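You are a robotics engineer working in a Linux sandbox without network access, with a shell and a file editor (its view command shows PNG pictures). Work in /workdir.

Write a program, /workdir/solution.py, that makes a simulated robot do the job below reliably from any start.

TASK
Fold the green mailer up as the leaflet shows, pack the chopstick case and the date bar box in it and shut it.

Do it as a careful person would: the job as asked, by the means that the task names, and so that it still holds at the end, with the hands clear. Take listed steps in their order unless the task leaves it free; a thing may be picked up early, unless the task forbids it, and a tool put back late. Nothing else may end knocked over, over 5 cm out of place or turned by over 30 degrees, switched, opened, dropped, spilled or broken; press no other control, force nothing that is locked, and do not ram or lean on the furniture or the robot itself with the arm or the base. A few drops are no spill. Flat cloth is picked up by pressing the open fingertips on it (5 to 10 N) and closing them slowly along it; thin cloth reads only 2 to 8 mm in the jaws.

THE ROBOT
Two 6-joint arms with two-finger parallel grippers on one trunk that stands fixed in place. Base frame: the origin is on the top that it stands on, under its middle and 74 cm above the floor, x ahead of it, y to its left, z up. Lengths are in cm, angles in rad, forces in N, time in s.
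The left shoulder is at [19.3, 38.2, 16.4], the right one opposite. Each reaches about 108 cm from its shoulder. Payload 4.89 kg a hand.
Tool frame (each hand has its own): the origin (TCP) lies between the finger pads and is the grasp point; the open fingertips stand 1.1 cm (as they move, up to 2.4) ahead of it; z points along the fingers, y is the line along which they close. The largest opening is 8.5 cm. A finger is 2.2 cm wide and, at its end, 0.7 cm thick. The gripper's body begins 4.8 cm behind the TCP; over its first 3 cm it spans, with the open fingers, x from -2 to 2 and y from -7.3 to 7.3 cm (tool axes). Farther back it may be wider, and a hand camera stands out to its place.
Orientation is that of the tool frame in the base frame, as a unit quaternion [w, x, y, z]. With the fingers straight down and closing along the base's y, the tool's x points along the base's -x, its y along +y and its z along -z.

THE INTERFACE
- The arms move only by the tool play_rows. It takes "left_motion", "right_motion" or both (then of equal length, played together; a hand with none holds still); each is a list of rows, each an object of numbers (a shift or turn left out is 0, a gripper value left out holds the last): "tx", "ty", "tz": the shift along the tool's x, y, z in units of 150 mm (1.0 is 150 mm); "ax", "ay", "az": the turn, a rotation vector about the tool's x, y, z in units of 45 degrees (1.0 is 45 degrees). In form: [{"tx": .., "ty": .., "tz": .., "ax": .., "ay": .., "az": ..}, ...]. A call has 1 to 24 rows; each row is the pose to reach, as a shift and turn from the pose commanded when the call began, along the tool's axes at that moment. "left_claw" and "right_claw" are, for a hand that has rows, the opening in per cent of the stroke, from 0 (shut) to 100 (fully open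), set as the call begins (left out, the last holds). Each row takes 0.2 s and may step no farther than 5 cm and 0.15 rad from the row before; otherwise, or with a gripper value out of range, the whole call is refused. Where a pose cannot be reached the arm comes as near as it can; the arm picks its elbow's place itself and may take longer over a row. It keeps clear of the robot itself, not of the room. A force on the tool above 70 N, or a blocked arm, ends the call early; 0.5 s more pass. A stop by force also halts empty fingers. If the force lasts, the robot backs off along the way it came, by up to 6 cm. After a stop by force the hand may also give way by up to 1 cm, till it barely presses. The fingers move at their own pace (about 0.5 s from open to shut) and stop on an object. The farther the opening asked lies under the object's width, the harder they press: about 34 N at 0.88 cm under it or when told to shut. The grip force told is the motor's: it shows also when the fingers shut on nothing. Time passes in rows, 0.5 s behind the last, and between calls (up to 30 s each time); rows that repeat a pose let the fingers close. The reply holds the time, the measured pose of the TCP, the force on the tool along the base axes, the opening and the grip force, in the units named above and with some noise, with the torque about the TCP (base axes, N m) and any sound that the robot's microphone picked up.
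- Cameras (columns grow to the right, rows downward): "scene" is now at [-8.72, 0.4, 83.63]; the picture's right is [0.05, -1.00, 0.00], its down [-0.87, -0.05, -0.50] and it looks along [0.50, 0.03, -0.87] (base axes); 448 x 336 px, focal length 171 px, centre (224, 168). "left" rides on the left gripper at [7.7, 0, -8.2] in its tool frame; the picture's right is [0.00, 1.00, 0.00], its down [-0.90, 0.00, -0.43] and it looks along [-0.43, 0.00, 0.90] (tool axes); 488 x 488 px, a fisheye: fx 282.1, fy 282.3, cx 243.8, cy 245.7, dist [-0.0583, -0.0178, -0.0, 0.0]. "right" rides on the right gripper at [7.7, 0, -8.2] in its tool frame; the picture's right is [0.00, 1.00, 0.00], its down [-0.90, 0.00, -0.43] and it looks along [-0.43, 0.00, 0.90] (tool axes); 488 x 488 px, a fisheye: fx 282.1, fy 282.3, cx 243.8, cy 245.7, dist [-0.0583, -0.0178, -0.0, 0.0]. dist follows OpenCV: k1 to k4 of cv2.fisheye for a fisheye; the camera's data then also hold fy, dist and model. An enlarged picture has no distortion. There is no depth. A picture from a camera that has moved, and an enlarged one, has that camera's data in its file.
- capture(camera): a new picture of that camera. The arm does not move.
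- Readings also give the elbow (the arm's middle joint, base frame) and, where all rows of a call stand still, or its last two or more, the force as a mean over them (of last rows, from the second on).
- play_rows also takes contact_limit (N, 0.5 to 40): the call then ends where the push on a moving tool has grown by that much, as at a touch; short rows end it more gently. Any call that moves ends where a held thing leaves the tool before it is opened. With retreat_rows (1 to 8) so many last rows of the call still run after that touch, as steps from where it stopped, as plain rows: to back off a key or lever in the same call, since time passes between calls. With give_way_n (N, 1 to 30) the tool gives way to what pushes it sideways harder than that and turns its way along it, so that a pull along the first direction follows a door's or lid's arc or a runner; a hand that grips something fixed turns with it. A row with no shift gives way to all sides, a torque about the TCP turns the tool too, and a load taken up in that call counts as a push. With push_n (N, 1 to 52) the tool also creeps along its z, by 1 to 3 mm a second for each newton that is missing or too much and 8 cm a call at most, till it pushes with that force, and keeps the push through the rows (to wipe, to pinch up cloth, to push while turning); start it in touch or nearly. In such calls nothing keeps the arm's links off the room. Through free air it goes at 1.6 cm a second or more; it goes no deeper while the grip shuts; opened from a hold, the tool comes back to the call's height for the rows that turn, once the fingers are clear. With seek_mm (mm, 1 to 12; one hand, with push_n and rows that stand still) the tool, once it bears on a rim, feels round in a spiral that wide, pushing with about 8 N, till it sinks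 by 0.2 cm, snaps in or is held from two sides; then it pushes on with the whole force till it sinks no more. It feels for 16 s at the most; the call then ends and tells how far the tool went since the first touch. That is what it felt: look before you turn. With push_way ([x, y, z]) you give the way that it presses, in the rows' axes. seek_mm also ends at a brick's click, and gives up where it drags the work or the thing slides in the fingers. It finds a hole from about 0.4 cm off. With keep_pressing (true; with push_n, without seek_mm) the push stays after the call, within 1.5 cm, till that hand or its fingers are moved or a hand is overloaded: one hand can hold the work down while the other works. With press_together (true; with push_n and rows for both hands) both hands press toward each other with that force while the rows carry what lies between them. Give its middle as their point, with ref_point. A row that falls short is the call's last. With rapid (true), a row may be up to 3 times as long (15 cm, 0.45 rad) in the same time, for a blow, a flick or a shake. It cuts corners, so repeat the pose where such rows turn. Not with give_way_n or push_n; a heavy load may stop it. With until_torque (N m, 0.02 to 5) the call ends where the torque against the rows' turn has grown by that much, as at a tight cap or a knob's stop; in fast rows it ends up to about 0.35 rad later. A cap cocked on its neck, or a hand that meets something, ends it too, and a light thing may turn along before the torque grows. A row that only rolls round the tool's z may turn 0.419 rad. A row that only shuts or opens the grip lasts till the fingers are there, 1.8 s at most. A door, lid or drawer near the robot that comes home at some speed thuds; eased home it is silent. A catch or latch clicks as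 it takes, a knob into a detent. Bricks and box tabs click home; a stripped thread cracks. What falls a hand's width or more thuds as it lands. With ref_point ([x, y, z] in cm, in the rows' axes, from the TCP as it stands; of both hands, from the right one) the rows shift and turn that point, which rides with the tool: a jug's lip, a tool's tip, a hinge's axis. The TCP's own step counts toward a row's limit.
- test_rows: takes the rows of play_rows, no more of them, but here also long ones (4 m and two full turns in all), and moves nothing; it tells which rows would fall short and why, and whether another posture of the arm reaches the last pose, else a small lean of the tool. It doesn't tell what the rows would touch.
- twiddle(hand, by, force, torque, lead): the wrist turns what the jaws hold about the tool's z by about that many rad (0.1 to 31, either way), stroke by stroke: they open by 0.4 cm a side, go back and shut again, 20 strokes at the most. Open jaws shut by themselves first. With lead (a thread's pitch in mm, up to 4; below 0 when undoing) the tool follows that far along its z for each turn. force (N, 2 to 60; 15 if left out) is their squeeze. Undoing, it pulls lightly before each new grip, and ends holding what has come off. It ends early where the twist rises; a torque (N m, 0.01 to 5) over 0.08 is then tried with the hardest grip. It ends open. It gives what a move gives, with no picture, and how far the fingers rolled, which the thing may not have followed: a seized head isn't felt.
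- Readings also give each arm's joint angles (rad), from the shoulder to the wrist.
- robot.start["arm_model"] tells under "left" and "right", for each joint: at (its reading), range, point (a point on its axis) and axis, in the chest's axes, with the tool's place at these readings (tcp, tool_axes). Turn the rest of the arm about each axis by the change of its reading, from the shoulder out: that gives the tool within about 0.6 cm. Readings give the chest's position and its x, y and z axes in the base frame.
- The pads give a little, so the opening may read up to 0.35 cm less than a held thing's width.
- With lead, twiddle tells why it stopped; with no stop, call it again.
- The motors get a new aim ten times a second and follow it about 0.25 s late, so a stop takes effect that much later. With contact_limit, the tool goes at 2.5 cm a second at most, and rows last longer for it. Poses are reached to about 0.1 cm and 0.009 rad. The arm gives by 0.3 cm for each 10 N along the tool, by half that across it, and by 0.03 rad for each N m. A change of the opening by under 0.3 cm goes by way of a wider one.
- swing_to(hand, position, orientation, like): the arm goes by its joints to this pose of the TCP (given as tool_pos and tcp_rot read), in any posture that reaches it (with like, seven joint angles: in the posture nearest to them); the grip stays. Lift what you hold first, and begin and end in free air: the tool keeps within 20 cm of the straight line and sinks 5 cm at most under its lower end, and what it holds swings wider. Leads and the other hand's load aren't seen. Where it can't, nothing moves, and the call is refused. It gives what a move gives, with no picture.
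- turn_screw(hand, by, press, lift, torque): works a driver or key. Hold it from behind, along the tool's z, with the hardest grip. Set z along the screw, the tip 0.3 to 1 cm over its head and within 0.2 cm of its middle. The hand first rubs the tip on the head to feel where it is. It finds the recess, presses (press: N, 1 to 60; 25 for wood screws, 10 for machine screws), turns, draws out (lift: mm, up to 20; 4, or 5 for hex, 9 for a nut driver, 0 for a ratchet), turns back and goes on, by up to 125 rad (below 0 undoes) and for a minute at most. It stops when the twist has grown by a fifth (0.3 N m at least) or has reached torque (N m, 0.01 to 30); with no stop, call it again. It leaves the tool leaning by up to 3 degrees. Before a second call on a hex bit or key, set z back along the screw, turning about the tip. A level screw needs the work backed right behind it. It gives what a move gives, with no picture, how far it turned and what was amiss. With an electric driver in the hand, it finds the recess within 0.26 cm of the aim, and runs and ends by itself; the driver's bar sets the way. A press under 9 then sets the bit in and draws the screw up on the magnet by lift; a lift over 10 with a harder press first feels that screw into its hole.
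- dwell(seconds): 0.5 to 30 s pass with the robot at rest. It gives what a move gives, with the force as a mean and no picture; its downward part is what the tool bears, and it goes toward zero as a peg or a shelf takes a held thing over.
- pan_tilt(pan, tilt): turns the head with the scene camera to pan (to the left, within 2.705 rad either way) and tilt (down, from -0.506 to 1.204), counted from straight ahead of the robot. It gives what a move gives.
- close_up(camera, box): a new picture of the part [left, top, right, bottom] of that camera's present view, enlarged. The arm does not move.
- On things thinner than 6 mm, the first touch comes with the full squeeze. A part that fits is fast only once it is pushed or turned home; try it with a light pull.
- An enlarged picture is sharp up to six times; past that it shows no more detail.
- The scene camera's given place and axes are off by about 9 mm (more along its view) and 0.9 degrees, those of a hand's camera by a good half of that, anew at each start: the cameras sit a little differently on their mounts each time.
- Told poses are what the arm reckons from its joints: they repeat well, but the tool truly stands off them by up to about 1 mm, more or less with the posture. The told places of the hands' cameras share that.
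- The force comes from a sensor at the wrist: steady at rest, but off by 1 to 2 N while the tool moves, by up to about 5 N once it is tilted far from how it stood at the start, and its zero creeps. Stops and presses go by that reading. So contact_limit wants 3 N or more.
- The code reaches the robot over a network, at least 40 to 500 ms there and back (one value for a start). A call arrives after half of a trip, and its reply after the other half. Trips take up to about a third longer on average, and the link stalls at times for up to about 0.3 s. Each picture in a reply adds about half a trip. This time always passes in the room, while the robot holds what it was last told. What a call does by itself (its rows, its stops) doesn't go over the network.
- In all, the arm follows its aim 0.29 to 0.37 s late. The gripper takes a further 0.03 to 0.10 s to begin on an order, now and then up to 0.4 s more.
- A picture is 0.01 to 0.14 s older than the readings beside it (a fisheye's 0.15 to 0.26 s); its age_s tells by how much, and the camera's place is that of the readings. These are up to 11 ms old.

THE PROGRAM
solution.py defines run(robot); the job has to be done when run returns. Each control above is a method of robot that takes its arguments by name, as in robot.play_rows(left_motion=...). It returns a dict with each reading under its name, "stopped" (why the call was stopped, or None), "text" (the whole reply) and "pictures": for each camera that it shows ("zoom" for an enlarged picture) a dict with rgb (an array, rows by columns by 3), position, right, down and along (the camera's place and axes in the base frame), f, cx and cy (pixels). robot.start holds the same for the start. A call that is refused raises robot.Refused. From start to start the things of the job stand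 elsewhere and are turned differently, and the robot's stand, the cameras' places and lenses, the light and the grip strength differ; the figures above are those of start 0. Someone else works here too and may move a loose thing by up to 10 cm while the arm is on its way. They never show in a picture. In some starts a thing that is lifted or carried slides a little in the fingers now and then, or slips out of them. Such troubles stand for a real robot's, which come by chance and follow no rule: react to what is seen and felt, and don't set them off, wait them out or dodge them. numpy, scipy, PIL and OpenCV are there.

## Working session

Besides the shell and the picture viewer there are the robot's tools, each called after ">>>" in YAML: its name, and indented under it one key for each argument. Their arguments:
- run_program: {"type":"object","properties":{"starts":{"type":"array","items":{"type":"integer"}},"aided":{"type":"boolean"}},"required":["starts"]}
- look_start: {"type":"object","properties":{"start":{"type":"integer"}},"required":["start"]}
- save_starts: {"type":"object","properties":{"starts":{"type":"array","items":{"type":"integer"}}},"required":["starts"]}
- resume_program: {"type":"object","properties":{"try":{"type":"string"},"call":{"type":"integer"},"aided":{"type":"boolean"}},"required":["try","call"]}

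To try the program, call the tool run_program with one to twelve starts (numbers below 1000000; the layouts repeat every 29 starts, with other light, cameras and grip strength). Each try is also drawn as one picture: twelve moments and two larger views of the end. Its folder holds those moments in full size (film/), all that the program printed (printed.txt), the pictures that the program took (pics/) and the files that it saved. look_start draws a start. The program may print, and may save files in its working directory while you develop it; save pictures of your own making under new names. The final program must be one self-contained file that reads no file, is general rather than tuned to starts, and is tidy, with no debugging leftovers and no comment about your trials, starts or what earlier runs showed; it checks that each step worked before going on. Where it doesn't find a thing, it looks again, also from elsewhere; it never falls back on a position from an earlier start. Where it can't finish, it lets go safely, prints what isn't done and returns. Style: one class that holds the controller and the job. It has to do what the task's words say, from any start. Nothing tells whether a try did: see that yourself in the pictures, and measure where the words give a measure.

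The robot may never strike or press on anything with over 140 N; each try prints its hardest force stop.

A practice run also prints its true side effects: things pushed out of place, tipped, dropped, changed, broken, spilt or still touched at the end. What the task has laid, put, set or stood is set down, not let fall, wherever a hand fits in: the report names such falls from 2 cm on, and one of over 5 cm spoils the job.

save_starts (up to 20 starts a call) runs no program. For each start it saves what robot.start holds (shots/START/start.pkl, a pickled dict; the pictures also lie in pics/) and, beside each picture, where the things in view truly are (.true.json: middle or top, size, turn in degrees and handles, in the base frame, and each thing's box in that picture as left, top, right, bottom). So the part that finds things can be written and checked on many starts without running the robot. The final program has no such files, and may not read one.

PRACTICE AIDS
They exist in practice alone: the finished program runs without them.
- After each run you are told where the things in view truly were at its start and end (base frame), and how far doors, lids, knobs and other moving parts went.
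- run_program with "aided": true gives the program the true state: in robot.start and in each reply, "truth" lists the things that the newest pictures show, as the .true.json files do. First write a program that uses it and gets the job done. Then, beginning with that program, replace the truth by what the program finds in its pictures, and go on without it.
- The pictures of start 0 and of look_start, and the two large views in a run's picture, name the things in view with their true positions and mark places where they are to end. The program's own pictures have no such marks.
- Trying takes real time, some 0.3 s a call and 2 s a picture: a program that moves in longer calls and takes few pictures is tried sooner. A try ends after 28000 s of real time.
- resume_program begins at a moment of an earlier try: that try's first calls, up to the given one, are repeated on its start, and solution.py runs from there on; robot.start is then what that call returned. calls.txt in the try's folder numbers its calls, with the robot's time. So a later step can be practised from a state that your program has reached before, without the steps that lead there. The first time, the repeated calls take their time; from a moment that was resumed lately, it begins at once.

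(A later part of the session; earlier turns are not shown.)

```bash
cd /workdir && cat dev/b_arms.py
```

```text
class Job:
    def __init__(self, robot):
        self.robot = robot
        self.reply = robot.start
        self.model = robot.start["arm_model"]
        self.chest = np.array(robot.start["chest position"], float)
        self.aim = {hand: self.pose(hand) for hand in HANDS}
        self.held = {}  # hand: what is in its jaws, their opening, and the height that it was taken at
        self.heard = ""
        self.mounts = {(camera, k): 0.0 for camera in ("scene", *HANDS) for k in range(6)}
        self.head = robot.start["pictures"]["scene"]
        self.mailer = make_mailer()
        self.folds = self.mailer.state
        self.bar = make_item("the date bar box", "yellow", 10.5, 4.6, 2.0)
        self.case = make_item("the chopstick case", "red", 14.0, 3.4, 1.9)
        self.far_edge = None
        self.bench = self.flap_bench = self.wing_bench = self.lid_bench = None  # where the mailer is worked on

    @staticmethod
    def must(done, what):
        if not done:
            raise Trouble(what)

    # ---- the arms

    def pose(self, hand):
        w, x, y, z = self.reply[hand + "_tcp_rot"]
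        return np.array(self.reply[hand + "_tool_pos"], float), Rotation.from_quat([x, y, z, w]).as_matrix()

    def opening(self, hand):
        return self.reply[hand + "_gripper_width"]

    def foot(self, hand):
        return np.array([*(self.chest + self.model[hand]["point"][0])[:2], 0.0])

    def forward(self, hand, joints):
        """The TCP's pose, and each joint's point and axis, at these joint angles."""
        arm = self.model[hand]
        R, t, points, ways = np.eye(3), self.chest, [], []
        for angle, at, point, axis in zip(joints, arm["at"], np.array(arm["point"]), np.array(arm["axis"])):
            points.append(R @ point + t)
            ways.append(R @ axis)
            turn = cv2.Rodrigues(axis * (angle - at))[0]
            R, t = R @ turn, t + R @ (point - turn @ point)
        return R @ arm["tcp"] + t, R @ np.array(arm["tool_axes"]).T, np.array(points), np.array(ways)

    def follow(self, hand, poses, joints=None):
        """The joint angles at each of these poses in turn."""
        joints = np.array(self.reply[hand + "_joint angles"] if joints is None else joints, float)
        track = []
        for goal, turned in poses:
            for _ in range(12):
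                p, R, points, ways = self.forward(hand, joints)
                miss = np.r_[goal - p, 30 * rotvec(turned @ R.T)]
                if np.linalg.norm(miss) < 0.05:
                    break
                J = np.hstack([np.cross(ways, p - points), 30 * ways]).T
                joints = joints + np.clip(J.T @ np.linalg.solve(J @ J.T + 0.3 * np.eye(6), miss), -0.4, 0.4)
            track.append(joints)
        return track

    def route(self, hand, stops, step=4.8):
        """Poses from the hand's aim through these stops, rolling the way that the wrist's range allows."""
        path, last, joints = [], self.aim[hand], None
        for stop in stops:
            options = []
            for long_way in (False, True):
                leg = line(last, stop, step, long_way=long_way)
                options.append((leg, self.follow(hand, leg, joints)[-1]))
                if abs(options[0][1][6]) < ROLL_RANGE + 0.05:
                    break
            leg, joints = min(options, key=lambda option: abs(option[1][6]))
            path, last = path + leg, stop
        return path

    def over(self, hand, stops, height):
        """Poses that go up to a height, round the arm's own foot, down to the first stop and on through the rest."""
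        ends = [(np.r_[p[:2], max(p[2], height)], R) for p, R in (self.aim[hand], stops[0])]
        rise = line(self.aim[hand], ends[0])
        across, foot = self.route(hand, ends)[len(rise):], self.foot(hand)
        radii = [np.linalg.norm((p - foot)[:2]) for p, _ in ends]
        for k, (p, R) in enumerate(across):
            out = (p - foot) * [1, 1, 0]
            least = min(np.interp(k + 1, [0, len(across)], radii), CLEAR_OF_FOOT)
            across[k] = p + unit(out) * max(least - np.linalg.norm(out), 0), R
        path = (rise if ends[0][0][2] > self.aim[hand][0][2] else []) + across
        for stop in stops:
            if np.linalg.norm(stop[0] - path[-1][0]) > 1e-6 or not np.allclose(stop[1], path[-1][1]):
                path += line(path[-1], stop)
        return path

    def rows(self, hand, poses):
        p0, R0 = self.aim[hand]
        keys = ("tx", "ty", "tz", "ax", "ay", "az")
        return [dict(zip(keys, map(float, np.r_[R0.T @ (p - p0) / 15, rotvec(R0.T @ R) / (np.pi / 4)]))) for p, R in poses]

    def take_reply(self, reply):
        self.reply = reply
        self.heard += str(reply.get("heard", ""))

    def note_load(self, hand, what, width):
        """Make sure that the shut jaws hold something this thick, and watch it from now on."""
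        self.must(abs(self.opening(hand) - width) < min(0.5 * width + 0.05, 0.45), what + " is not in the jaws")
        self.held[hand] = what, self.opening(hand), self.aim[hand][0][2]

    def check_loads(self):
        for hand, (what, width, _) in list(self.held.items()):
            if self.opening(hand) < width - min(width / 2, 0.45):
                del self.held[hand]
                raise Trouble(what + " has slipped out of the jaws")

    def play(self, paths, width=None, **options):
        """Play paths (hand: poses) together. False if a stop or the arm's reach ended them."""
        todo = {}
        for hand, path in paths.items():
            todo[hand] = [row for a, b in zip([self.aim[hand], *path], path) for row in line(a, b, 4.95, 0.148)]
        count = max(map(len, todo.values()))
        todo = {hand: path + path[-1:] * (count - len(path)) for hand, path in todo.items()}
        claws = {} if width is None else {hand + "_claw": float(np.clip(100 * width / STROKE, 0, 100)) for hand in paths}
        self.held = {hand: load for hand, load in self.held.items() if hand + "_claw" not in claws}
        while count:
            n = min(count, 20 if count > 24 else 24)
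            while any(np.linalg.norm(rotvec(self.aim[h][1].T @ R)) > 2.9 for h in todo for _, R in todo[h][:n]):
                n -= 1
            motions = {hand + "_motion": self.rows(hand, path[:n]) for hand, path in todo.items()}
            self.take_reply(self.robot.play_rows(**motions, **claws, **options))
            stopped, meant = self.reply["stopped"], dict(self.aim)
            short = [hand for hand in todo if any(key.startswith(hand + " hand out of reach") for key in self.reply)]
            #D self.note(stopped, short)
            for hand in HANDS:
                if stopped or hand in short:
                    self.aim[hand] = self.pose(hand)
                elif hand in todo:
                    self.aim[hand] = todo[hand][n - 1]
            self.check_loads()
            if stopped and "left the tool" in stopped:
                rest = {hand: [pose] for hand, pose in meant.items()}
                for hand, path in todo.items():
                    done = np.argmin([np.linalg.norm(p - self.aim[hand][0]) for p, _ in path[:n]])
                    rest[hand] = path[min(done + 1, count - 1):]
                return self.play(rest, **options)
            if stopped or short:
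                return False
            todo, count, claws = {hand: path[n:] for hand, path in todo.items()}, count - n, {}
        return True

    def go(self, hand, poses, width=None):
        self.must(self.play({hand: list(poses)}, width), "a move of the %s hand was cut short" % hand)

    def go_both(self, paths, width=None):
        self.must(self.play(paths, width), "a move of both hands was cut short")

    def grip(self, hand, width):
        self.go(hand, [self.aim[hand]] * 3, width)

    def pinch(self, hand, what, width=CARD):
        self.grip(hand, 0)
        self.note_load(hand, what, width)

    def reach(self, hand, pose, height=14.0, width=None, loose=False):
        """Go to a pose by way of a height, and make up for what the arm then stands off its aim.

        If the mailer lies loose, see from that height that it is still in its place.
        """
        if loose:
            self.go(hand, self.over(hand, [shifted(pose, UP * max(height - pose[0][2], 0))], height), width)
            self.glance()
        self.go(hand, self.over(hand, [pose], height), width)
        p, R = self.pose(hand)
        if np.linalg.norm(p - pose[0]) > 0.12 or np.linalg.norm(rotvec(R.T @ pose[1])) > 0.012:
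            self.aim[hand] = p, R
            self.go(hand, [pose])

    def let_go(self, hand, width=2.5, way=9.0):
        """Ease off, open the jaws and draw the fingers straight back."""
        pose = self.pose(hand)
        self.go(hand, [pose])
        self.go(hand, [shifted(pose, -pose[1][:, 2] * d) for d in (0, 0, 0.5, 1.5, 4, way)], width)

    def clear(self):
        """After a mishap: lower what is held, let go of it, and take both hands up and away."""
        loads, self.held = self.held, {}
        for hand, (_, _, height) in loads.items():
            p, R = self.pose(hand)
            self.play({hand: [(np.r_[p[:2], min(p[2], height)], R)]}, contact_limit=5)
        for hand in HANDS:
            pose = self.pose(hand)
            self.play({hand: [pose]})
            back = [shifted(pose, -pose[1][:, 2] * d) for d in (0, 0, 1, 4, 8)]
            away = shifted(back[-1], 5 * U + 3 * V * np.sign(self.foot(hand)[1]) + UP * max(26 - back[-1][0][2], 0))
            self.play({hand: back + [away]}, self.opening(hand) + 1.5)
        for hand in HANDS:
            self.play({hand: self.over(hand, [self.station(hand, (38, 22, 28), DOWN, V)], 28)}, 0)

    def wait(self, seconds):
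        self.take_reply(self.robot.dwell(seconds=seconds))

    def within_reach(self, hand, path):
        """Whether the arm can follow these poses, clear of itself, the mailer and the wall behind."""
        card = points_of(self.mailer)
        card = card[card[:, 2] > 1.0]
        for (p, R), joints in zip(path, self.follow(hand, path)):
            links = self.forward(hand, joints)[2]
            if links[3, 0] < ELBOW_BACK or abs(links[:, 1]).max() > max(SIDE_ROOM, abs(p[1]) + 10) or abs(joints[6]) > ROLL_RANGE + 0.08:
                return False
            for centre, radius in (((0, 0, -1), 4.5), ((0, 0, -7), 7.5), ((7, 0, -9), 4.5), ((0, 0, -15), 6), ((0, 0, -24), 8)):
                if np.any(np.linalg.norm(card - p - R @ centre, axis=1) < radius):
                    #D print('   model: meets the mailer')
                    return False
        picks = np.unique(np.linspace(0, len(path) - 1, 24).round().astype(int))
        text = self.robot.test_rows(**{hand + "_motion": self.rows(hand, [path[k] for k in picks])})["text"]
        #D if "fall short" in text: print('   ', len(picks), text[:150])
        return "fall short" not in text

    # ---- the mailer's frame

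    @property
    def frame(self):
        return frame_of(self.folds)

    def at(self, point):
        return np.array([self.folds["x"], self.folds["y"], 0.0]) + self.frame @ np.asarray(point, float)

    def local(self, points):
        return (points - self.at((0, 0, 0))) @ self.frame

    def tool(self, point, R, part=SHUT_TIP):
        """The TCP's pose that puts this part of the tool on a point, all in the mailer's frame."""
        R = self.frame @ R
        return self.at(point) - R @ np.asarray(part, float), R * [1, self.folds["flip"], 1]

    def push(self, hand):
        return self.frame.T @ self.reply[hand + "_contact_force"]

    def hand(self, side):
        """The hand that works on this side of the mailer when it is on the bench."""
        return HANDS[int(side * self.folds["flip"] < 0)]

    @staticmethod
    def station(hand, point, fingers, camera):
        """A pose of the left hand in the base frame, or its mirror image for the right hand."""
        mirror = np.array([1, 1 if hand == "left" else -1, 1.0])
        return point * mirror, axes(fingers * mirror, camera * mirror)

    def spread(self, point, fingers, camera):
        self.go_both({hand: self.over(hand, [self.station(hand, point, fingers, camera)], point[2]) for hand in HANDS}, 0)

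    def park(self, *sides):
        """Take hands to where they are out of the way and their cameras see the mailer."""
        for hand in map(self.hand, sides):
            pose = shifted(self.station(hand, (38, 18, 19), DOWN, V), V * np.clip(self.folds["y"], -12, 12))
            if np.linalg.norm(pose[0] - self.aim[hand][0]) > 1.5:
                self.go(hand, self.over(hand, [pose], 14), 0)

    # ---- seeing

    def snap(self, camera):
        reply = self.robot.capture(camera=camera)
        #D self.got(reply)
        return self.as_view(reply["pictures"][camera], camera)

    @staticmethod
    def as_view(picture, camera):
        return {**picture, "position": np.array(picture["position"], float), "camera": camera}

    def zoom(self, thing, margin=7):
        """An enlarged picture of a thing from the head."""
        points = np.vstack([points_of(thing) + [margin * a, margin * b, 0] for a in (1, -1) for b in (1, -1)])
        pixels = project(self.head, points, self.mounts)
        size = np.array(self.head["rgb"].shape[1::-1])
        box = np.r_[np.clip(pixels.min(0), 0, size - 40), np.clip(pixels.max(0), 40, size)]
        reply = self.robot.close_up(camera="scene", box=[int(value) for value in box])
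        #D self.got(reply)
        return self.as_view(reply["pictures"]["zoom"], "scene")

    def search(self, thing, views, xs, ys, yaws):
        """Put a thing where it best covers its colour; how much of it the pictures show there, added up."""
        marks = {name: 0.8 * rim + 0.2 * rim.mean(0) for name, rim in thing.rims.items()}
        body = np.hstack(plates(thing, {**thing.state, **dict.fromkeys(PLACE, 0)}, marks))[1]
        body = body[::max(len(body) // 130, 1)]
        places = np.stack(np.meshgrid(xs, ys, [0.0]), -1).reshape(-1, 1, 3)
        evidence, best = [np.subtract(*shades(view, thing.colour)) for view in views], -np.inf
        for yaw in yaws:
            points = places + body @ spin(UP, yaw).T
            scores = sum(pick(image, project(view, points, self.mounts)).mean(1) for image, view in zip(evidence, views))
            if scores.max() > best:
                best = scores.max()
                thing.state.update(zip(PLACE, (*places[scores.argmax(), 0, :2], yaw)))
        return best

    def fit(self, thing, views, doubt, reaches=(12, 6, 3)):
        """Fit a thing's outline to pictures; doubt gives each free figure's spread.

        Gives the share of the visible outline that agrees, in the picture where that is least.
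        """
        state = {**thing.state, **self.mounts}
        prior, spread = np.array([state[key] for key in doubt]), np.array(list(doubt.values()), float)
        guess = np.zeros(len(doubt))

        def figures(z):
            return {**state, **dict(zip(doubt, prior + z * spread))}

        def misses(z):
            now = figures(z)
            points = np.hstack(plates(thing, now)).reshape(-1, 3)
            off = np.concatenate([((project(view, points[which], now) - spots) * normals).sum(1)
                                  for view, which, spots, normals in seen])
            return np.r_[np.sign(off) * np.sqrt(np.log1p((4 * off / reach) ** 2)), z]
        for reach in reaches:
            now, seen, counts = figures(guess), [], []
            for view in views:
                which, spots, normals = outline_marks(view, plates(thing, now), now)
                found, spots, denied = find_edges(view, thing.colour, spots, normals, reach)
                seen.append((view, which[found], spots[found], normals[found]))
                counts.append((found.sum(), denied.sum()))
            guess = least_squares(misses, guess, max_nfev=8).x
        now = figures(guess)
        for known in (thing.state, self.mounts):
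            known.update({key: now[key] for key in known})
        #D self.counts = [(int(a), int(b)) for a, b in counts]
        return min([found / (found + denied) for found, denied in counts if found + denied > 14], default=0.0)

    def measure(self, views, crease, angles):
        """Keep the angle believed of a crease unless another one explains the pictures clearly better."""
        def cover(angle):
            faces, area = plates(self.mailer, {**self.folds, crease: angle}), 0.0
            for view in views:
                mask = silhouette(view, [project(view, face, self.mounts) for face in faces])
                pixel = np.linalg.norm(self.at((0, 0, 4)) - view["position"]) / view["f"]
                area += (mask * np.subtract(*shades(view, "green"))).sum() * pixel ** 2
            return area
        believed = self.folds[crease]
        self.folds[crease] = max([believed, *angles], key=lambda angle: cover(angle) - 0.06 * abs(angle - believed))

    def glance(self):
        """Make sure that the mailer lies where it is believed to."""
        believed = dict(self.folds)
        agreed = self.fit(self.mailer, [self.zoom(self.mailer, 12)], {"x": 1.0, "y": 1.0, "yaw": 3.0}, (8, 4))
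        moved = np.hypot(self.folds["x"] - believed["x"], self.folds["y"] - believed["y"])
        #D self.glanced(agreed, moved)
        self.folds.update(believed)
        self.must(agreed > 0.6 and moved < 1.5, "the mailer has moved")

    def look(self, *creases, hands=HANDS):
        """Find the mailer again, and the angles of these creases. Gives how far it lay from where it was believed."""
        before, believed = points_of(self.mailer), dict(self.folds)
        views = [self.zoom(self.mailer, 12), *map(self.snap, hands)]
        doubt = {"x": 1.0, "y": 1.0, "yaw": 3.0, **{name: 4.0 for name in self.mailer.panels if self.folds[name] > 5}}
        results = []
        for lost in (False, True):
            if lost:
                self.folds.update(believed)
                self.search(self.mailer, views, believed["x"] + sweep(-13, 13, 1), believed["y"] + sweep(-13, 13, 1),
                            believed["yaw"] + sweep(-48, 48, 4))
            self.fit(self.mailer, views, doubt, (12, 6))
            for crease in creases:
                self.measure(views, crease, range(0, 131, 10))
            agreed = self.fit(self.mailer, views, {**doubt, **dict.fromkeys(creases, 8.0)}, (8, 4, 3))
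            results.append((agreed, dict(self.folds)))
            if agreed > 0.8:
                break
        agreed, folds = max(results, key=lambda result: result[0])
        self.folds.update(believed)
        self.folds.update({key: folds[key] for key in (*PLACE, *creases)})
        #D self.looked(views, believed, creases, agreed, lost)
        self.must(agreed > 0.45, "the mailer is not as it should be")
        base = len(self.mailer.rims["base"])
        return np.linalg.norm(points_of(self.mailer) - before, axis=1)[:base].max()
```

```bash
cd /workdir && sed -n 1,350p dev/c_job.py
```

```text
    def survey(self):
        """Find the flat blank, and by it how the three cameras sit on their mounts."""
        self.spread((42, 30, 26), DOWN, V)
        self.take_reply(self.robot.pan_tilt(pan=0.0, tilt=1.15))
        for _ in range(3):
            self.mounts, views = dict.fromkeys(self.mounts, 0.0), []
            for point, camera in (((26, 14, 22), U), ((32, 13, 22), -U), ((30, 12, 22), V)):
                self.spread(point, DOWN, camera)
                views += map(self.snap, HANDS)
            self.head = self.snap("scene")
            self.search(self.mailer, [self.head], sweep(2, 44, 2), sweep(-40, 40, 2), range(-90, 270, 6))
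            views.append(self.zoom(self.mailer, 4))
            self.fit(self.mailer, views[-1:], {"x": 3, "y": 3, "yaw": 6})
            doubt = {"x": 3, "y": 3, "yaw": 4, **{key: 0.8 if key[0] == "scene" else 0.4 for key in self.mounts}}
            agreed = self.fit(self.mailer, views, doubt, (28, 14, 8, 4, 3))
            #D self.looked(views, self.folds, (), agreed, False)
            if agreed > 0.75:
                return self.choose_benches()
        raise Trouble("the flat mailer was not found")

    def choose_benches(self):
        """Places ahead of the mast where both arms reach all round the mailer, its lid toward the robot."""
        self.far_edge = points_of(self.mailer)[:, 0].max()  # the table is free up to here
        if sin(self.folds["yaw"]) > 0:
            xs = 30, *[np.clip(self.far_edge - 4.5, 32, 35.5)] * 2, 30.5
        else:  # the lid points away, and the leaflet stands beyond it, so the hands have less room ahead
            xs = 29, 23, 32, 23
            self.folds["flip"] = np.sign(self.folds["y"])
        self.bench, self.flap_bench, self.wing_bench, self.lid_bench = ((x, 0.0, 90.0) for x in xs)

    def find(self, item):
        """Look for an item from over each arm's foot, and then from elsewhere."""
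        for point, fingers in (LOOKOUT, ((38, 22, 24), (-0.5, 0, -0.87)), ((40, 46, 26), (-0.4, 0.3, -0.87))):
            self.spread(point, fingers, -U)
            views = [self.snap(camera) for camera in ("scene", *HANDS)]
            item.state["z"] = 0.0
            shown = self.search(item, views, sweep(-8, 52, 1.2), sweep(-74, 74, 1.2), range(0, 180, 12))
            agreed = self.fit(item, views, {"x": 2, "y": 2, "yaw": 10}, (8, 4, 3))
            #D self.found(item, views, 'find %.2f %.2f' % (shown, agreed))
            if shown > 0.45 and agreed > 0.6:
                return
        raise Trouble(item.name + " was not found")

    # ---- taking and laying the items

    def lie(self, item):
        """The hand on an item's side, the item's middle, and its ways lengthwise and across, both away from the arm's foot."""
        hand, centre = HANDS[int(item.state["y"] < 0)], np.array([item.state["x"], item.state["y"], 0.0])
        outward = unit(centre - self.foot(hand))
        along, across = spin(UP, item.state["yaw"]).T[:2]
        return hand, centre, along * np.sign(along @ (outward + 0.5 * U)), across * np.sign(across @ outward)

    def room(self, item, centre, along):
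        """How far an item that lay there would be from the other things."""
        others = np.vstack([points_of(thing) for thing in (self.mailer, self.bar, self.case) if thing is not item]) - centre
        return np.maximum(abs(others @ along) - item.length / 2, abs(others @ np.cross(UP, along)) - item.width / 2).min()

    def grasp(self, item, way, lean, shift):
        """The TCP's pose that takes an item by its sides, the wrist leaning toward one end."""
        _, centre, along, _ = self.lie(item)
        along = along * np.sign(along @ way)
        back = along * sin(lean) + UP * cos(lean)
        point = centre + along * shift * (item.length / 2 - 3.2) + UP * (0.3 + 1.1 * sin(lean))
        return point + back * tip(item.width)[2], axes(-back, -along)

    @staticmethod
    def approach(pose):
        """Stops that lead down to a pose from the open room ahead of the mast and the arms' feet."""
        return [shifted(pose, UP * 5 + U * max(28 - pose[0][0], 0)), shifted(pose, UP * 3.4), pose]

    def plan(self, item):
        """The gentlest way to take an item that the arm can reach, as (way, lean, shift), or None."""
        hand, centre, along, _ = self.lie(item)
        self.grip(hand, item.width + 2.4)
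        for lean, shift in ((PACK_LEAN, 0), (25, 1), (12, 1), (40, 1), (50, 1)):
            for way in (along, -along):
                pose = self.grasp(item, way, lean, shift)
                nearer = shifted(pose, 0.8 * unit(self.foot(hand) - centre))
                if way[0] * sin(lean) > -0.22 and self.within_reach(hand, self.over(hand, self.approach(pose), 14) + [nearer]):
                    #D print('  plan', item.colour, hand, way[:2], lean, shift)
                    return way, lean, shift
        return None

    def shove(self, item):
        """Push an item along, or rake it outward, where it lies too near the arm's foot to be taken."""
        hand, centre, along, across = self.lie(item)
        R = axes(DOWN - 0.84 * across - 0.36 * along * np.sign(along[0]), -across)
        options = [(across * 10, across * (item.width / 2 + 2.5))]
        options += [(along * d, along * np.sign(d) * (item.length / 2 + 1.9) + 0.4 * across) for d in (14, 11, 8, -8, -11, -14)]

        def merit(option):
            end = centre + option[0]
            return 10 * min(self.room(item, end, along), 0.5) + end[0] + np.linalg.norm(end - self.foot(hand)) - 5 * max(abs(end[1]) - 50, 0)
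        self.grip(hand, 0)
        for shift, behind in sorted(options, key=merit, reverse=True):
            start = centre - behind + UP * 1.3 - R @ SHUT_TIP, R
            lead, push = self.over(hand, self.approach(start)[:2], 14), line(start, shifted(start, shift + unit(shift)), 1.2)
            if shift[0] > -4 and self.within_reach(hand, lead + [start] + push):
                #D print('  shove', item.colour, shift[:2])
                self.go(hand, lead)
                if self.play({hand: [start]}, contact_limit=6):
                    self.play({hand: push}, contact_limit=15)
                self.go(hand, self.approach(shifted(self.aim[hand], -0.8 * unit(shift)))[::-1])
                return
        raise Trouble(item.name + " is out of reach")

    def take(self, item, style):
        """Take an item after a last look from close by. False if it no longer lies where it was found."""
        hand = self.lie(item)[0]
        stops = self.approach(self.grasp(item, *style))
        self.go(hand, self.over(hand, stops[:2], 14), item.width + 2.4)
        view = self.snap(hand)
        agreed = self.fit(item, [view], {"x": 1, "y": 1, "yaw": 6}, (30, 14, 6))
        #D self.found(item, [view], 'hover %.2f' % agreed)
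        pose = self.grasp(item, *style)
        taken = agreed > 0.6 and np.linalg.norm(pose[0] - stops[2][0]) < 2
        taken = taken and self.play({hand: [shifted(pose, UP * 3.2)]}) and self.play({hand: [pose]}, contact_limit=10)
        if taken:
            self.grip(hand, item.width - 0.8)
            self.note_load(hand, item.name, item.width)
        self.go(hand, [shifted(self.aim[hand], UP * 0.8)] + stops[1::-1])
        return taken

    def set_down(self, hand, pose):
        """Lower what is held till it stands, at a pose or before it."""
        if not self.play({hand: [shifted(pose, UP * h) for h in (2, 1.2, 0.6, 0.1)]}, contact_limit=6):
            #D self.f(hand, 'touched')
            self.go(hand, [shifted(self.aim[hand], UP * 0.15)])

    def move_aside(self, item, style):
        """Lay an item lengthwise ahead of its arm's foot, clear of the mailer and easy to take."""
        hand = self.lie(item)[0]
        if not self.take(item, style):
            return
        spots = [np.array([x, y * np.sign(item.state["y"]), 0.0]) for x, y in ((29, 35), (29, 40), (29, 46), (23, 26))]
        spot = max(spots, key=lambda spot: min(self.room(item, spot, U), 3.5))
        item.state.update(x=spot[0], y=spot[1], yaw=0.0)
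        pose = self.grasp(item, U, *style[1:])
        self.go(hand, self.over(hand, [shifted(pose, UP * 2.5)], pose[0][2] + 3.4))
        self.set_down(hand, pose)
        self.go(hand, [self.aim[hand]] * 2 + [shifted(pose, UP * 5)], item.width + 2)

    def ready(self, item, clear_bench=False):
        """Find an item, and move it first if it can't be taken as packing needs. Gives the way to take it."""
        for _ in range(7):
            self.find(item)
            x, y, _ = points_of(item).T
            in_the_way = clear_bench and np.any((abs(y) < 22) | (abs(y) < 30) & (x > 18))
            style = self.plan(item)
            if style is None:
                self.shove(item)
            elif style[1:] != (PACK_LEAN, 0) or in_the_way:
                self.move_aside(item, style)
            else:
                return style
        raise Trouble(item.name + " could not be taken")

    def clear_bench(self):
        for item in (self.bar, self.case):
            self.ready(item, True)

    def lies_inside(self, item):
        """Look down into the mailer for an item."""
        hand, side = self.hand(item.side), item.side
        self.reach(hand, self.tool((6 * side, -2.5, 10), leaning(PACK_LEAN * side, 0, -side * U)), 12, STROKE)
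        view, (x, y, _) = self.snap(hand), self.at((0, 0, 0))
        item.state["z"] = CARD
        shown = self.search(item, [view], x + sweep(-7, 7, 0.7), y + sweep(-7, 7, 0.7), range(0, 180, 6))
        self.fit(item, [view], {"x": 1, "y": 1, "yaw": 5}, (10, 5, 3))
        #D self.found(item, [view], 'inside %.2f' % shown)
        u, v, _ = abs(self.local(points_of(item))).max(0)
        return shown > 0.4 and u < HALF_U and v < HALF_V + 0.7

    def pack(self, item, v, bank):
        """Lay an item lengthwise on the mailer's floor, unless it has fallen in already."""
        if item.side and self.lies_inside(item):
            return
        self.settle(self.bench)
        self.must(any(self.take(item, self.ready(item)) for _ in range(4)), item.name + " could not be taken")
        hand = self.lie(item)[0]
        side = item.side = 1 if hand == self.hand(1) else -1
        R = spin(U, -bank) @ leaning(PACK_LEAN * side, 0, -side * U)

        def at(u, v, z):
            return self.tool((u * side, v, z), R, tip(item.width))
        self.reach(hand, at(22, -4, 4), 4.5)
        self.glance()
        self.go(hand, [at(21, -4, 10.5), at(4, -4, 10.5), at(0, -1.8, 10), at(0, -1.6, 6), at(0, v, 4)])
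        self.set_down(hand, at(0, v, CARD + 0.25 + 1.1 * sin(PACK_LEAN) + item.width / 2 * sin(bank)))
        self.go(hand, [self.aim[hand]] * 3 + [at(0, v, 3.4), at(0, -1.6, 6), at(0, -2.5, 10)], item.width + 0.5)
        self.must(self.lies_inside(item), item.name + " is not in the mailer")

    def pack_bar(self):
        """Pack the bar box and slide it toward the back wall, which leaves room for the case."""
        self.pack(self.bar, -0.5, 0)
        hand, R = self.hand(self.bar.side), leaning(PACK_LEAN * self.bar.side, 0, -V)
        outline = self.local(points_of(self.bar))
        start, end = outline[:, 1].min() - 0.6, HALF_V - 0.8 - self.bar.width

        def at(v, z):
            return self.tool((outline[:, 0].mean(), v - 1.1, z), R)
        if -3.9 < start < end - 1.5:
            self.reach(hand, at(-4.9, 10), 10, 0)
            self.go(hand, [at(start, 8), at(start, 3.2)])
            if self.play({hand: [at(start, 1.2)]}, contact_limit=6):
                self.go(hand, [at(v, 1.2) for v in np.linspace(start, end, 6)] + [at(end - 1, 1.4)])
            self.go(hand, [at(-2, 4), at(-4, 10)])

    # ---- bringing the mailer to the bench

    def hold_down(self, hand, u, v, camera, width, force=26.0, lean=0.0):
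        """Pin the mailer to the table with the open fingertips; the wrist may lean toward the camera's side."""
        def at(z):
            return self.tool((u, v, CARD + z + 1.1 * sin(lean)), axes(DOWN * cos(lean) - camera * sin(lean), camera), tip(width))
        self.reach(hand, at(0.6), 14, width, loose=not self.held)
        idle = self.push(hand)[2]
        self.go(hand, self.route(hand, [at(-0.04 * force)], 0.28))
        self.must(self.push(hand)[2] - idle > 0.6 * force, "nothing is under the holding fingers")

    def pry(self, hand, crease, out, length, force, height=14.0):
        """Lift a flat panel by the friction of the shut fingers on its edge."""
        R = axes(DOWN, out)
        roll = self.follow(hand, line(self.aim[hand], self.tool(crease + out * (length + 2), R)))[-1][6]
        twist = np.degrees(np.clip(roll, 0.05 - ROLL_RANGE, ROLL_RANGE - 0.05) - roll)
        R, half = R @ spin(UP, twist * self.folds["flip"]), 1.1 * cos(twist) + 0.7 * abs(sin(twist))

        def at(r, z):
            return self.tool(crease + out * (r + half) + UP * z, R)
        self.reach(hand, at(length + 0.8, 0.5), height, 0)
        idle, r = self.push(hand) @ out, length - 0.1
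        self.go(hand, [at(length + d, z) for d, z in ((0.75, 0.25), (0.6, 0.05), (0.4, -0.05), (0.15, -0.05), (-0.1, -0.05))])
        for _ in range(6):
            missing = force - (self.push(hand) @ out - idle)
            if abs(missing) < 0.15 * force:
                break
            r -= GIVE * missing
            self.go(hand, [at(r, -0.05)])
        self.must(abs(missing) < 0.3 * force, "the panel's edge was not felt")
        off = r + GIVE * (force - missing) - length
        self.folds.update(zip("xy", self.at(out * off)))
        r -= off
        self.go(hand, [at(r * cos(a), r * sin(a) - 0.03) for a in (2, 5, 9, 14, 20, 27, 35, 43, 51, 60)])
        #D self.f(hand, 'pried off %.2f twist %.0f' % (off, twist))
        self.go(hand, [at((length + 0.6) * cos(60), (length + 0.6) * sin(60)), at(length + 0.7, length * sin(60))])

    def slide(self, place, hold):
        """Slide the mailer to a place, no part of it beyond the free table; hold gives the poses of the hands on it."""
        start = np.array([self.folds[key] for key in PLACE])
        way = np.array(place) - start
        way[2] = wrap(way[2])
        paths = []
        for share in sweep(0, 1, 1 / max(np.hypot(*way[:2]) / 1.2, abs(way[2]) / 2.3, 1)):
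            self.folds.update(zip(PLACE, start + way * share))
            if abs(way[2]) > 60:
                self.folds["x"] -= max(points_of(self.mailer)[:, 0].max() - self.far_edge, 0)
            paths.append(hold())
        self.go_both({hand: [poses[hand] for poses in paths] for hand in paths[0]})

    def turn_round(self):
        """Swing the flat blank's front wall out into the open, with a finger in each notch behind the back ears."""
        hands = {side: self.hand(side * np.sign(self.frame[1, 0] * self.folds["flip"])) for side in (1, -1)}

        def notches(u=12.8, z=-0.05):
            return {hand: self.tool((u * side, 13.8, z), axes(DOWN, -side * U)) for side, hand in hands.items()}
        for hand, pose in notches(15, 0.6).items():
            self.reach(hand, pose, 14, 0, loose=True)
        self.go_both({hand: [notches(u, z)[hand] for u, z in ((14.6, 0.2), (14, 0), (13.4, -0.05))] for hand in HANDS})
        flip = self.folds["flip"]
        self.slide((self.folds["x"] - 1, 10 * flip, self.folds["yaw"]), notches)
        self.slide((19, -3 * flip, 90 - 100 * flip), notches)
        self.go_both({hand: [notches(14, 0.1)[hand], notches(14, 10)[hand]] for hand in HANDS})

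    def handle(self, slope=0.0):
        """The pinch on the upright front wall, with the base sloping up from the back crease."""
        point = -4, HALF_V * (1 - 2 * cos(slope)), 4 + 2 * HALF_V * sin(slope)
        return {self.hand(-1): self.tool(point, axes(DOWN, -U))}

    def tilt(self, slopes):
        hand = self.hand(-1)
        self.go(hand, [self.handle(slope)[hand] for slope in slopes])

    def fetch(self, place):
        """Pinch the front wall, lifting it first if it is down, and draw the mailer to a place by it."""
        holder, hand = self.hand(1), self.hand(-1)

        def pad(angle, gap=0.0):
            point = -4, -HALF_V - WALL * cos(angle) - 0.15 * sin(angle) - gap + 2.5, min(WALL * sin(angle) - 1.1, 4.0)
            return self.tool(point, axes(DOWN, -U), tip(5))
        if self.folds["front"] < 70:
            lean = self.folds["flip"] * (0.4 * wrap(self.folds["yaw"] - 90) - 0.6 * self.folds["y"]) + 3  # keeps the wrists apart
            self.hold_down(holder, 3.5, 2.2 if self.folds["back"] < 20 else 0, U, 6, lean=np.clip(lean, 0, 22))
            self.must(self.look(hands=[hand]) < 0.8, "the mailer has moved")
            if self.folds["front"] < 10:
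                self.pry(hand, np.array([2.5, -HALF_V, 0]), -V, WALL, 12)
            start = max(self.folds["front"] - 15, 20)
            self.folds["front"] = max(self.folds["front"], 45)
            self.reach(hand, pad(start, 0.6), 9, 5)
            self.go(hand, [pad(angle) for angle in sweep(start, 70, 8)])
        else:
            self.reach(hand, self.handle()[hand], 14, 5, loose=True)
        self.tilt([0])
        self.pinch(hand, "the front wall")
        if self.folds["front"] < 70:
            self.go(holder, [shifted(self.aim[holder], UP * 4), shifted(self.aim[holder], UP * 12 + self.frame @ U * 4)])
        self.reach(holder, self.station(holder, (42, max(self.folds["y"] * self.folds["flip"], 0) + 22, 19), DOWN, V))
        self.slide(place, lambda: self.handle(1.5))
        self.tilt([0])

    def settle(self, place):
        """Bring the mailer to a place if it lies off it."""
        if np.hypot(self.folds["x"] - place[0], self.folds["y"] - place[1]) > 2 or abs(wrap(self.folds["yaw"] - place[2])) > 7:
            self.fetch(place)
            self.let_go(self.hand(-1), 4)
            self.park(-1, 1)
            self.look("back", "front")

    # ---- front and back walls

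    def break_back(self):
        """Break the back crease by tipping the base up on the pinned back wall."""
        hand = self.hand(1)
        self.hold_down(hand, 5.5, 10.4, V, 6)
        self.tilt(np.linspace(0, 76, 17))
        self.folds["back"] = 30
        self.wait(3)
        self.tilt(np.linspace(76, 30, 8))
        self.go(hand, [shifted(self.aim[hand], UP * 13)])

    def fold_back(self):
        """Get a finger behind a wing, and fold lid and base up toward each other."""
        hand, R = self.hand(1), leaning(0, 25, U)
        front = R[:, 1] * np.sign(-R[1, 1])

        def behind(angle, gap=0.0):
            point = np.array([12.6, HALF_V + 16 * cos(angle) + 0.15 * sin(angle), 0.15 + 16 * sin(angle)])
            return self.tool(point - front * (0.75 + gap), R)
        self.slide((self.bench[0] + 8.5, *self.bench[1:]), lambda: self.handle(30))
        self.reach(hand, behind(16, 3.2), 20, 0)
        self.tilt(np.linspace(30, 0, 8))
        self.go(hand, [behind(16, gap) for gap in (2, 1, 0)])
        lid = np.linspace(16, 90, 18)
        base = [self.handle(slope)[self.hand(-1)] for slope in np.interp(lid, [16, 30, 45, 65, 90], [0, 10, 25, 38, 45])]
        self.go_both({hand: [behind(angle) for angle in lid], self.hand(-1): base})
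        self.folds["back"] = 63
        self.wait(6)
        self.tilt(np.linspace(45, 1.5, 8))
        self.go(hand, [behind(angle) for angle in np.linspace(90, 52, 6)])
        out = shifted(self.aim[hand], self.frame @ U * 3)
        self.go(hand, [out, (out[0] + self.frame @ (U * 3 - V), self.tool((0, 0, 0), leaning(0, 8, U))[1])])
        self.park(1)
```

```bash
cd /workdir && sed -n 351,700p dev/c_job.py
```

```text
        self.slide(self.bench, lambda: self.handle(1.5))
        self.tilt([0])

    def against(self, crease, out, length, angle, camera=1):
        """The shut fingers, upright, against a panel that stands at this angle."""
        if angle <= 90:
            r, z = length * cos(angle), length * sin(angle) - 1
        else:
            r, z = (length - 1) * cos(angle), 0.15 + (length - 1) * sin(angle) - 0.3 * cos(angle)
        return self.tool(crease + out * (r + 0.15 * sin(angle) + 1.1) + UP * z, axes(DOWN, out * camera))

    def fold_front(self):
        """Fold the front wall well past upright, so that it stays up."""
        hand = self.hand(-1)

        def front(angle):
            return self.against(np.array([-6, -HALF_V, 0]), -V, WALL, angle, -1)
        self.hold_down(self.hand(1), 5, 3, -V, 6)
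        self.go(hand, [self.aim[hand]] * 2, 5)
        self.reach(hand, front(22), 11, 0)
        self.go(hand, [front(angle) for angle in sweep(22, 144, 10)])
        self.folds["front"] = 82
        self.wait(8)
        self.go(hand, [front(angle) for angle in sweep(144, 60, 15)])
        self.park(-1)

    def fold_walls(self):
        if sin(self.folds["yaw"]) < -0.7:
            self.turn_round()
            self.park(1, -1)
            self.look()
        self.fetch(self.bench)
        if self.folds["back"] < 20:
            self.break_back()
        elif self.folds["back"] < 52:
            self.tilt(np.linspace(0, 30, 8))
        if self.folds["back"] < 52:
            self.fold_back()
        self.fold_front()

    # ---- ears and side walls

    def tuck_ear(self, side, end):
        """Sweep an ear (end: -1 front, +1 back) round its crease till it lies against its wall."""
        hand, turns = self.hand(side), [0, 30, 60, 90, 120, 145, 170]
        if end < 0:  # the wall's angle, where the finger meets the ear (out and up), and how the wrist leans (u and v)
            keys = [[84, 84, 84, 82, 76, 68, 64], [4.6] * 7, [2.6, 2.4, 1.9, 1.4, 1.4, 1.4, 1.4],
                    [0, 8, 15, 22, 25, 18, 10], [20, 20, 16, 5, -8, -18, -15]]
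        else:
            keys = [[84, 84, 84, 80, 72, 62, 56], [5.2, 5, 4.8, 4.6, 4.6, 4.6, 4.6], [1.4] * 7,
                    [27, 28, 28, 25, 25, 18, 10], [-20, -18, -14, -8, -10, -18, -15]]

        def finger(turn, gap=0.0):
            wall, radius, height, lean_u, lean_v = (np.interp(turn, turns, key) for key in keys)
            up, inward = np.array([0, end * cos(wall), sin(wall)]), np.array([0, -end * sin(wall), cos(wall)])
            back = side * U * sin(turn) - inward * cos(turn)
            point = np.array([10 * side, HALF_V * end, 0.15]) + radius * (side * U * cos(turn) + inward * sin(turn))
            point += up * max(height - point[2], 0.3) / up[2]
            R = leaning(side * lean_u, end * lean_v, side * U)
            return self.tool(point + back * (0.15 + 1.1 * abs(back @ R[:, 0]) + 0.75 * abs(back @ R[:, 1]) + gap), R)
        if end > 0:
            self.reach(hand, self.tool((18.5 * side, 10.8, 2), leaning(10 * side, -20, side * U)), 12, 0)
            self.go(hand, [shifted(finger(0, 3.4), UP * 0.6), finger(0, 1)])
        else:
            self.reach(hand, finger(0, 2.6), 12, 0)
        self.go(hand, [finger(0, 1)] + [finger(turn) for turn in np.linspace(0, 160, 14)])
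        self.folds["front ear" if end < 0 else "back ear", side] = 90
        self.wait(3)
        R = leaning(side * 12, 0, side * U)
        self.go(hand, [finger(145)] + [self.tool((u * side, v * end, z), R) for u, v, z in ((5.4, 1.8, 2), (4.4, 0.5, 2), (5.5, 0, 9))])

    def steady(self, side):
        """Pin the mailer with this side's hand: by that side's wall if it is built, else by the floor."""
        self.settle(self.bench)
        if self.folds["inner", side] > 60 and self.folds["outer", side] > 75:
            self.pinch_side(side)
            self.go(self.hand(side), [self.side_pinch(side, -depth) for depth in (0.25, 0.5, 0.7)])
        else:
            self.hold_down(self.hand(side), 6.5 * side, 0, side * U, 7, 22)
        #D self.f(self.hand(side), 'steady')

    def tuck_ears(self, side):
        self.steady(-side)
        for end, name in ((1, "back ear"), (-1, "front ear")):
            if self.folds[name, side] < 70:
                self.tuck_ear(side, end)
        self.park(side)

    def raise_side(self, side):
        """Break the creases of a side's inner and outer wall, so that both stand up a little."""
        hand, out = self.hand(side), side * U
        self.steady(-side)
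        if self.folds["inner", side] < 60:
            if self.folds["inner", side] < 10:
                self.pry(hand, 17.72 * out, out, 6.6, 9, 12)
            else:
                self.reach(hand, self.against(17.72 * out - V, out, 7.2, 10), 12, 0)
            self.go(hand, [self.against(17.72 * out - V, out, 6.6, angle) for angle in np.linspace(18, 180, 18)])
            self.folds.update({("top", side): 11, ("inner", side): 84})
            self.wait(3)
            self.go(hand, [self.against(17.72 * out - V, out, 6.6, angle) for angle in np.linspace(180, 70, 6)])
        if self.folds["outer", side] < 10:
            self.pry(hand, HALF_U * out, out, 7.5, 7, 0 if self.aim[hand][0][2] < 12 else 12)
        else:
            self.reach(hand, self.against(HALF_U * out - V, out, 8.5, 12), 14, 0)
        self.go(hand, [self.against(HALF_U * out - V, out, 7.4, angle) for angle in np.linspace(20, 89, 8)])
        self.folds["outer", side] = 46
        self.wait(2)
        self.go(hand, [self.tool(out * 19 + UP * 6.5, axes(DOWN, out))])
        if self.folds["outer", -side] < 75:
            self.nudge_front(side)
        self.park(side)

    def nudge_front(self, side):
        """Set the front wall upright again."""
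        def at(v):
            return self.tool((6 * side, v - 1.25, 4.6), axes(DOWN, -V))
        self.reach(self.hand(side), at(-10.2), 12, 0)
        self.go(self.hand(side), [at(v) for v in (-9, -8, -7.2, -6.6, -6.2, -6.2, -6.2, -6.2, -6.2, -7, -8)])
        self.folds["front"] = 83

    def hold_back_wall(self, side):
        """Pinch a back ear, raise the back wall by it and pin the mailer down with it."""
        def ear(wall, back=0.0):
            up, inward = np.array([0, cos(wall), sin(wall)]), np.array([0, -sin(wall), cos(wall)])
            R = leaning(0, 76 - wall, -V)
            return self.tool(np.array([10 * side, HALF_V, 0.15]) + 4.0 * inward + 0.15 * up - back * R[:, 2], R)
        self.settle(self.bench)
        hand, rest = self.hand(side), self.folds["back"]
        self.reach(hand, ear(rest, 7), 14, 3, loose=True)
        self.go(hand, [ear(rest, 3.5), ear(rest)])
        self.pinch(hand, "the back ear")
        self.go(hand, [ear(wall) for wall in sweep(rest, 86, 4.2)] + [ear(86, -d) for d in (0.3, 0.6, 0.9)])
        #D self.f(hand, 'ear up')
        self.folds["back"] = 87

    def roll_side(self, side):
        """Raise a side wall, roll its inner wall over the ears and press its two tabs home."""
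        hand = self.hand(side)

        def straddle(u, z, lean, width, forward=16):
            """The open jaws across the wall, by the outer finger's tip."""
            R = spin(U, forward) @ leaning(side * lean, 0, -V)
            return self.tool((side * u, 2.7, z), R, tip(width) + V * side * np.sign(R[0, 1]) * width / 2)
        if self.folds["back"] < 80 or self.folds["outer", -side] < 75:
            self.hold_back_wall(-side)
        else:
            self.steady(-side)
        self.reach(hand, straddle(17.2, 3.4, 10, STROKE), 16, STROKE)
        self.go(hand, [straddle(HALF_U + 5.7 * cos(a) + 0.15 * sin(a), 0.15 + 5.7 * sin(a), 14, STROKE) for a in (35, 45, 55, 65, 75, 83)]
                + [straddle(10.85, 6.1, 30, STROKE)])
        for width in (7.3, 6.1, 4.9):
            self.go(hand, [straddle(10.85, 6.1, 30, width)], width)
        self.go(hand, [straddle(10.75, z, lean, 4.9) for z, lean in ((6.0, 24), (5.8, 18), (5.4, 12), (4.8, 7), (4.2, 3), (3.6, 0))])
        for width in (3.9, 2.9, 1.9, 1.0):
            self.go(hand, [straddle(10.55, 3.6, 0, width)], max(width - 1, 0))
        #D self.f(hand, 'shut')
        self.folds.update({("outer", side): 90, ("top", side): 85, ("inner", side): 95, "front": 85})
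        self.go(hand, [straddle(10.9, z, 0, 1.8, lean) for z, lean in ((3.6, 16), (3.6, 16), (3.5, 25), (3.3, 34), (3.1, 42))], 1.8)
        self.go(hand, [straddle(10.5, 3.1, 0, 1, 42)] * 3, 0.9)
        z = 3.0
        for width in (0.9,) * 7 + (1.4, 0, 1.4, 0.9, 1.4, 0, 1.4):
            z -= np.clip(GIVE * (53 - self.push(hand)[2]), -0.3, 0.45)
            self.play({hand: [straddle(10.5, z, 0, 1, 42)] * 3}, width)
            if self.heard.count("click") > 1:
                break
        #D self.f(hand, 'pushed %.1f %s' % (z, self.heard))
        self.let_go(hand)
        self.let_go(self.hand(-side))
        self.must(self.heard.count("click") > 1, "a side wall's tabs have not clicked home")

    # ---- the lid

    @staticmethod
    def on_lid(shut, u, along, out=0.0):
        """A point by the lid, along it from its crease and out from its inner face, and those two ways."""
        way, inward = np.array([0, -sin(shut), cos(shut)]), np.array([0, -cos(shut), -sin(shut)])
        return np.array([u, HALF_V + 0.15, WALL + 0.15]) + along * way + out * inward, way, inward

    def side_pinch(self, side, back=0.0):
        R = leaning(0, -24, -V)
        return self.tool(np.array([10 * side, -1.5, 4.2]) - back * R[:, 2], R)

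    def pinch_side(self, side):
        hand = self.hand(side)
        self.reach(hand, self.side_pinch(side, 5.2), 14, 3.5, loose=True)
        self.go(hand, [self.side_pinch(side)])
        self.pinch(hand, "a side wall", 3 * CARD)

    def fold_flap(self):
        """Crease the tuck flap while the other hand holds a side wall."""
        holder, hand, rest = self.hand(1), self.hand(-1), self.folds["back"] + self.folds["lid"] - 90

        def pinch(flap, radius=1.7):
            way = self.on_lid(flap + rest, 0, 0)[1]
            return self.tool(self.on_lid(rest, -4, LID)[0] + radius * way, axes(-way, -U))
        self.settle(self.bench)
        self.pinch_side(1)
        self.slide(self.flap_bench, lambda: {holder: self.side_pinch(1)})
        start = self.folds["flap"]
        self.reach(hand, pinch(start, 7.5), 29, 5)
        self.go(hand, [pinch(start)])
        self.pinch(hand, "the flap")
        self.go(hand, [pinch(flap) for flap in sweep(start, 100, 6)])
        self.folds["flap"] = 54
        self.wait(2)
        self.go(hand, [pinch(flap) for flap in np.linspace(100, 55, 8)])
        self.let_go(hand, 3)
        self.park(-1)
        self.slide(self.wing_bench, lambda: {holder: self.side_pinch(1)})
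        self.let_go(holder, 3.5)

    def fold_wings(self):
        """Crease the lid by its wings, fold them in, and lower them between the side walls."""
        def pinch(side, turn, shut, back=0.0):
            root, way, inward = self.on_lid(shut, 9.2 * side, 7.8)
            wing = side * U * cos(turn) + inward * sin(turn)
            R = axes(-way * cos(32) - wing * sin(32), -wing)
            return self.tool(root + 2.8 * wing - back * R[:, 2], R)

        def both(stops, width=None):
            self.go_both({self.hand(side): self.route(self.hand(side), [pinch(side, *stop) for stop in stops]) for side in (1, -1)}, width)
        rest = self.folds["back"] + self.folds["lid"] - 90
        if rest < 20:
            self.settle(self.wing_bench)
        turns = {side: self.folds["wing", side] for side in (1, -1)}
        for side, turn in turns.items():
            self.reach(self.hand(side), pinch(side, turn, rest, 5.5), 20, 4, loose=side > 0)
        self.go_both({self.hand(side): [pinch(side, turn, rest)] for side, turn in turns.items()})
        self.go_both({hand: [self.aim[hand]] * 3 for hand in HANDS}, 0)
        for hand in HANDS:
            self.note_load(hand, "a wing", CARD)
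        if rest < 30:
            both([(0, shut) for shut in sweep(rest, 40, 6)])
            self.slide(self.lid_bench, lambda: {self.hand(side): pinch(side, 0, 40) for side in (1, -1)})
            both([(0, shut) for shut in sweep(40, 72, 6)])
            #D self.f('left', 'creased'); self.f('right'); self.tell()
            self.folds["lid"] = 42
            self.wait(3)
            both([(0, shut) for shut in sweep(72, 30, 7)] + [(turn, np.interp(turn, [0, 40], [30, 18])) for turn in sweep(0, 96, 6)])
        else:
            self.go_both({self.hand(side): [pinch(side, turn, shut) for shut in sweep(rest, 18, 5)] for side, turn in turns.items()})
            both([(turn, 18) for turn in sweep(max(turns.values()), 96, 6)])
        #D self.f('left', 'wings in'); self.f('right'); self.tell()
        self.folds.update({("wing", 1): 87, ("wing", -1): 87})
        both([(96, shut) for shut in sweep(18, 36, 5)] + [(94, 40), (94, 43)])
        self.wait(2)
        #D self.f('left', 'lid down'); self.f('right'); self.tell()
        both([(94, 43)] * 3, 1.8)
        both([(94, 43, back) for back in (2, 4, 6)])
        self.go_both({self.hand(side): [shifted(self.aim[self.hand(side)], self.frame @ U * 7 * side)] for side in (1, -1)})

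    def tuck_flap(self):
        """Lead the flap in behind the front wall and press the lid shut; the other hand backs the mailer."""
        backer, hand, width = self.hand(1), self.hand(-1), 5.0
        rest = self.folds["lid"]

        def astride(lid, flap, gap=0.0):
            """One fingertip on the lid and the other on the flap, with the crease between them."""
            crease, way, _ = self.on_lid(lid, 0, LID + 0.15 * sin(flap / 2) / cos(flap / 2), -0.15)
            behind = np.interp(flap, [53, 90, 113], [2, 3, 5])
            ahead = np.sqrt(width ** 2 - (behind * sin(flap)) ** 2) - behind * cos(flap)
            a, b = crease - behind * way, crease + ahead * self.on_lid(lid + flap, 0, 0)[1]
            return self.tool((a + b) / 2, axes(np.cross(U, b - a), -U), tip(width) + UP * gap)

        def backing(u, gap, z):
            return self.tool((u, HALF_V + 1.4 + gap, z), leaning(35, 0, V))
        self.reach(backer, backing(2, 1.8, 5), 24, 0, loose=True)
        self.go(backer, [backing(2, 0, 5)])
        self.reach(hand, astride(rest - 10, 50, 2), 23, width)
        if rest < 75:
            low = max(48, rest + 3)
            self.go(hand, [astride(lid, 52) for lid in sweep(rest - 10, low, 4)] + [astride(low, flap) for flap in sweep(52, 113, 7)])
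            #D self.f(hand, 'flap'); self.tell()
            self.go(hand, [astride(lid, 113) for lid in sweep(low, 71, 3.3)])
            self.go(hand, [astride(np.interp(flap, [50, 113], [78, 71]), flap) for flap in np.linspace(113, -10, 16)])
        else:
            self.go(hand, [astride(rest - 10, -10, 1), astride(rest, -10)])
        self.folds.update({"lid": 90, "flap": 89, "back": 91})
        idle = self.push(hand)[2]
        for lids in ((82, 86, 89), (91,), (93,), (95,)):
            self.go(hand, [astride(lid, -10) for lid in lids])
            if self.push(hand)[2] - idle > 5:
                break
        #D self.f(hand, 'press')
        self.wait(4)
        self.go(hand, [astride(lid, -10) for lid in (88, 80, 70)])
        self.go(backer, [backing(2, 2.5, 6), backing(7, 2.5, 14)])
        self.park(-1)

    # ---- the job

    def steps(self):
        """Each step's name, its action, and the least angle that some creases must show after it."""
        yield "clear the bench", self.clear_bench, {}
        yield "fold up the front and the back wall", self.fold_walls, {"back": 52, "front": 70}
        for side in (1, -1):
            yield "fold in two ears", partial(self.tuck_ears, side), {("back ear", side): 70, ("front ear", side): 70}
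        for side in (-1, 1):
            yield "crease a side wall", partial(self.raise_side, side), {("outer", side): 30, ("inner", side): 60}
            yield "roll a side wall over its ears", partial(self.roll_side, side), {("outer", side): 80}
        yield "pack " + self.bar.name, self.pack_bar, {}
        yield "pack " + self.case.name, partial(self.pack, self.case, -1.5, 5), {}
        yield "fold the flap", self.fold_flap, {"lid": -20, "flap": 35}
        yield "fold in the wings", self.fold_wings, {"lid": 28, ("wing", 1): 72, ("wing", -1): 72}
        yield "shut the lid", self.tuck_flap, {"lid": 82, "flap": 70}

    def do(self, action, wanted):
        """Do a step till the pictures show it done; after a mishap, start it again from what they show."""
        creases, self.heard = dict.fromkeys(["back", "front", *wanted]), ""

        def folded():
            return all(self.folds[crease] > least for crease, least in wanted.items())
        for _ in range(4):
            try:
                action()
                self.park(1, -1)
                self.look(*creases)
                if folded():
                    return
            except (Trouble, self.robot.Refused) as trouble:
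                print("Starting a step again:", trouble)
                #D self.troubled(trouble)
                self.clear()
                self.look(*creases)
                self.park(1, -1)
        self.must(wanted and folded(), "a step failed again and again")

    def work(self):
        todo = list(self.steps())
        try:
            self.survey()
            while todo:
                self.do(*todo[0][1:])
                del todo[0]
        except (Trouble, self.robot.Refused) as trouble:
            print("Stopped because %s. Not done: %s." % (trouble, "; ".join(name for name, _, _ in todo)))
            #D self.troubled(trouble)
            self.clear()


def run(robot):
    Job(robot).work()
```

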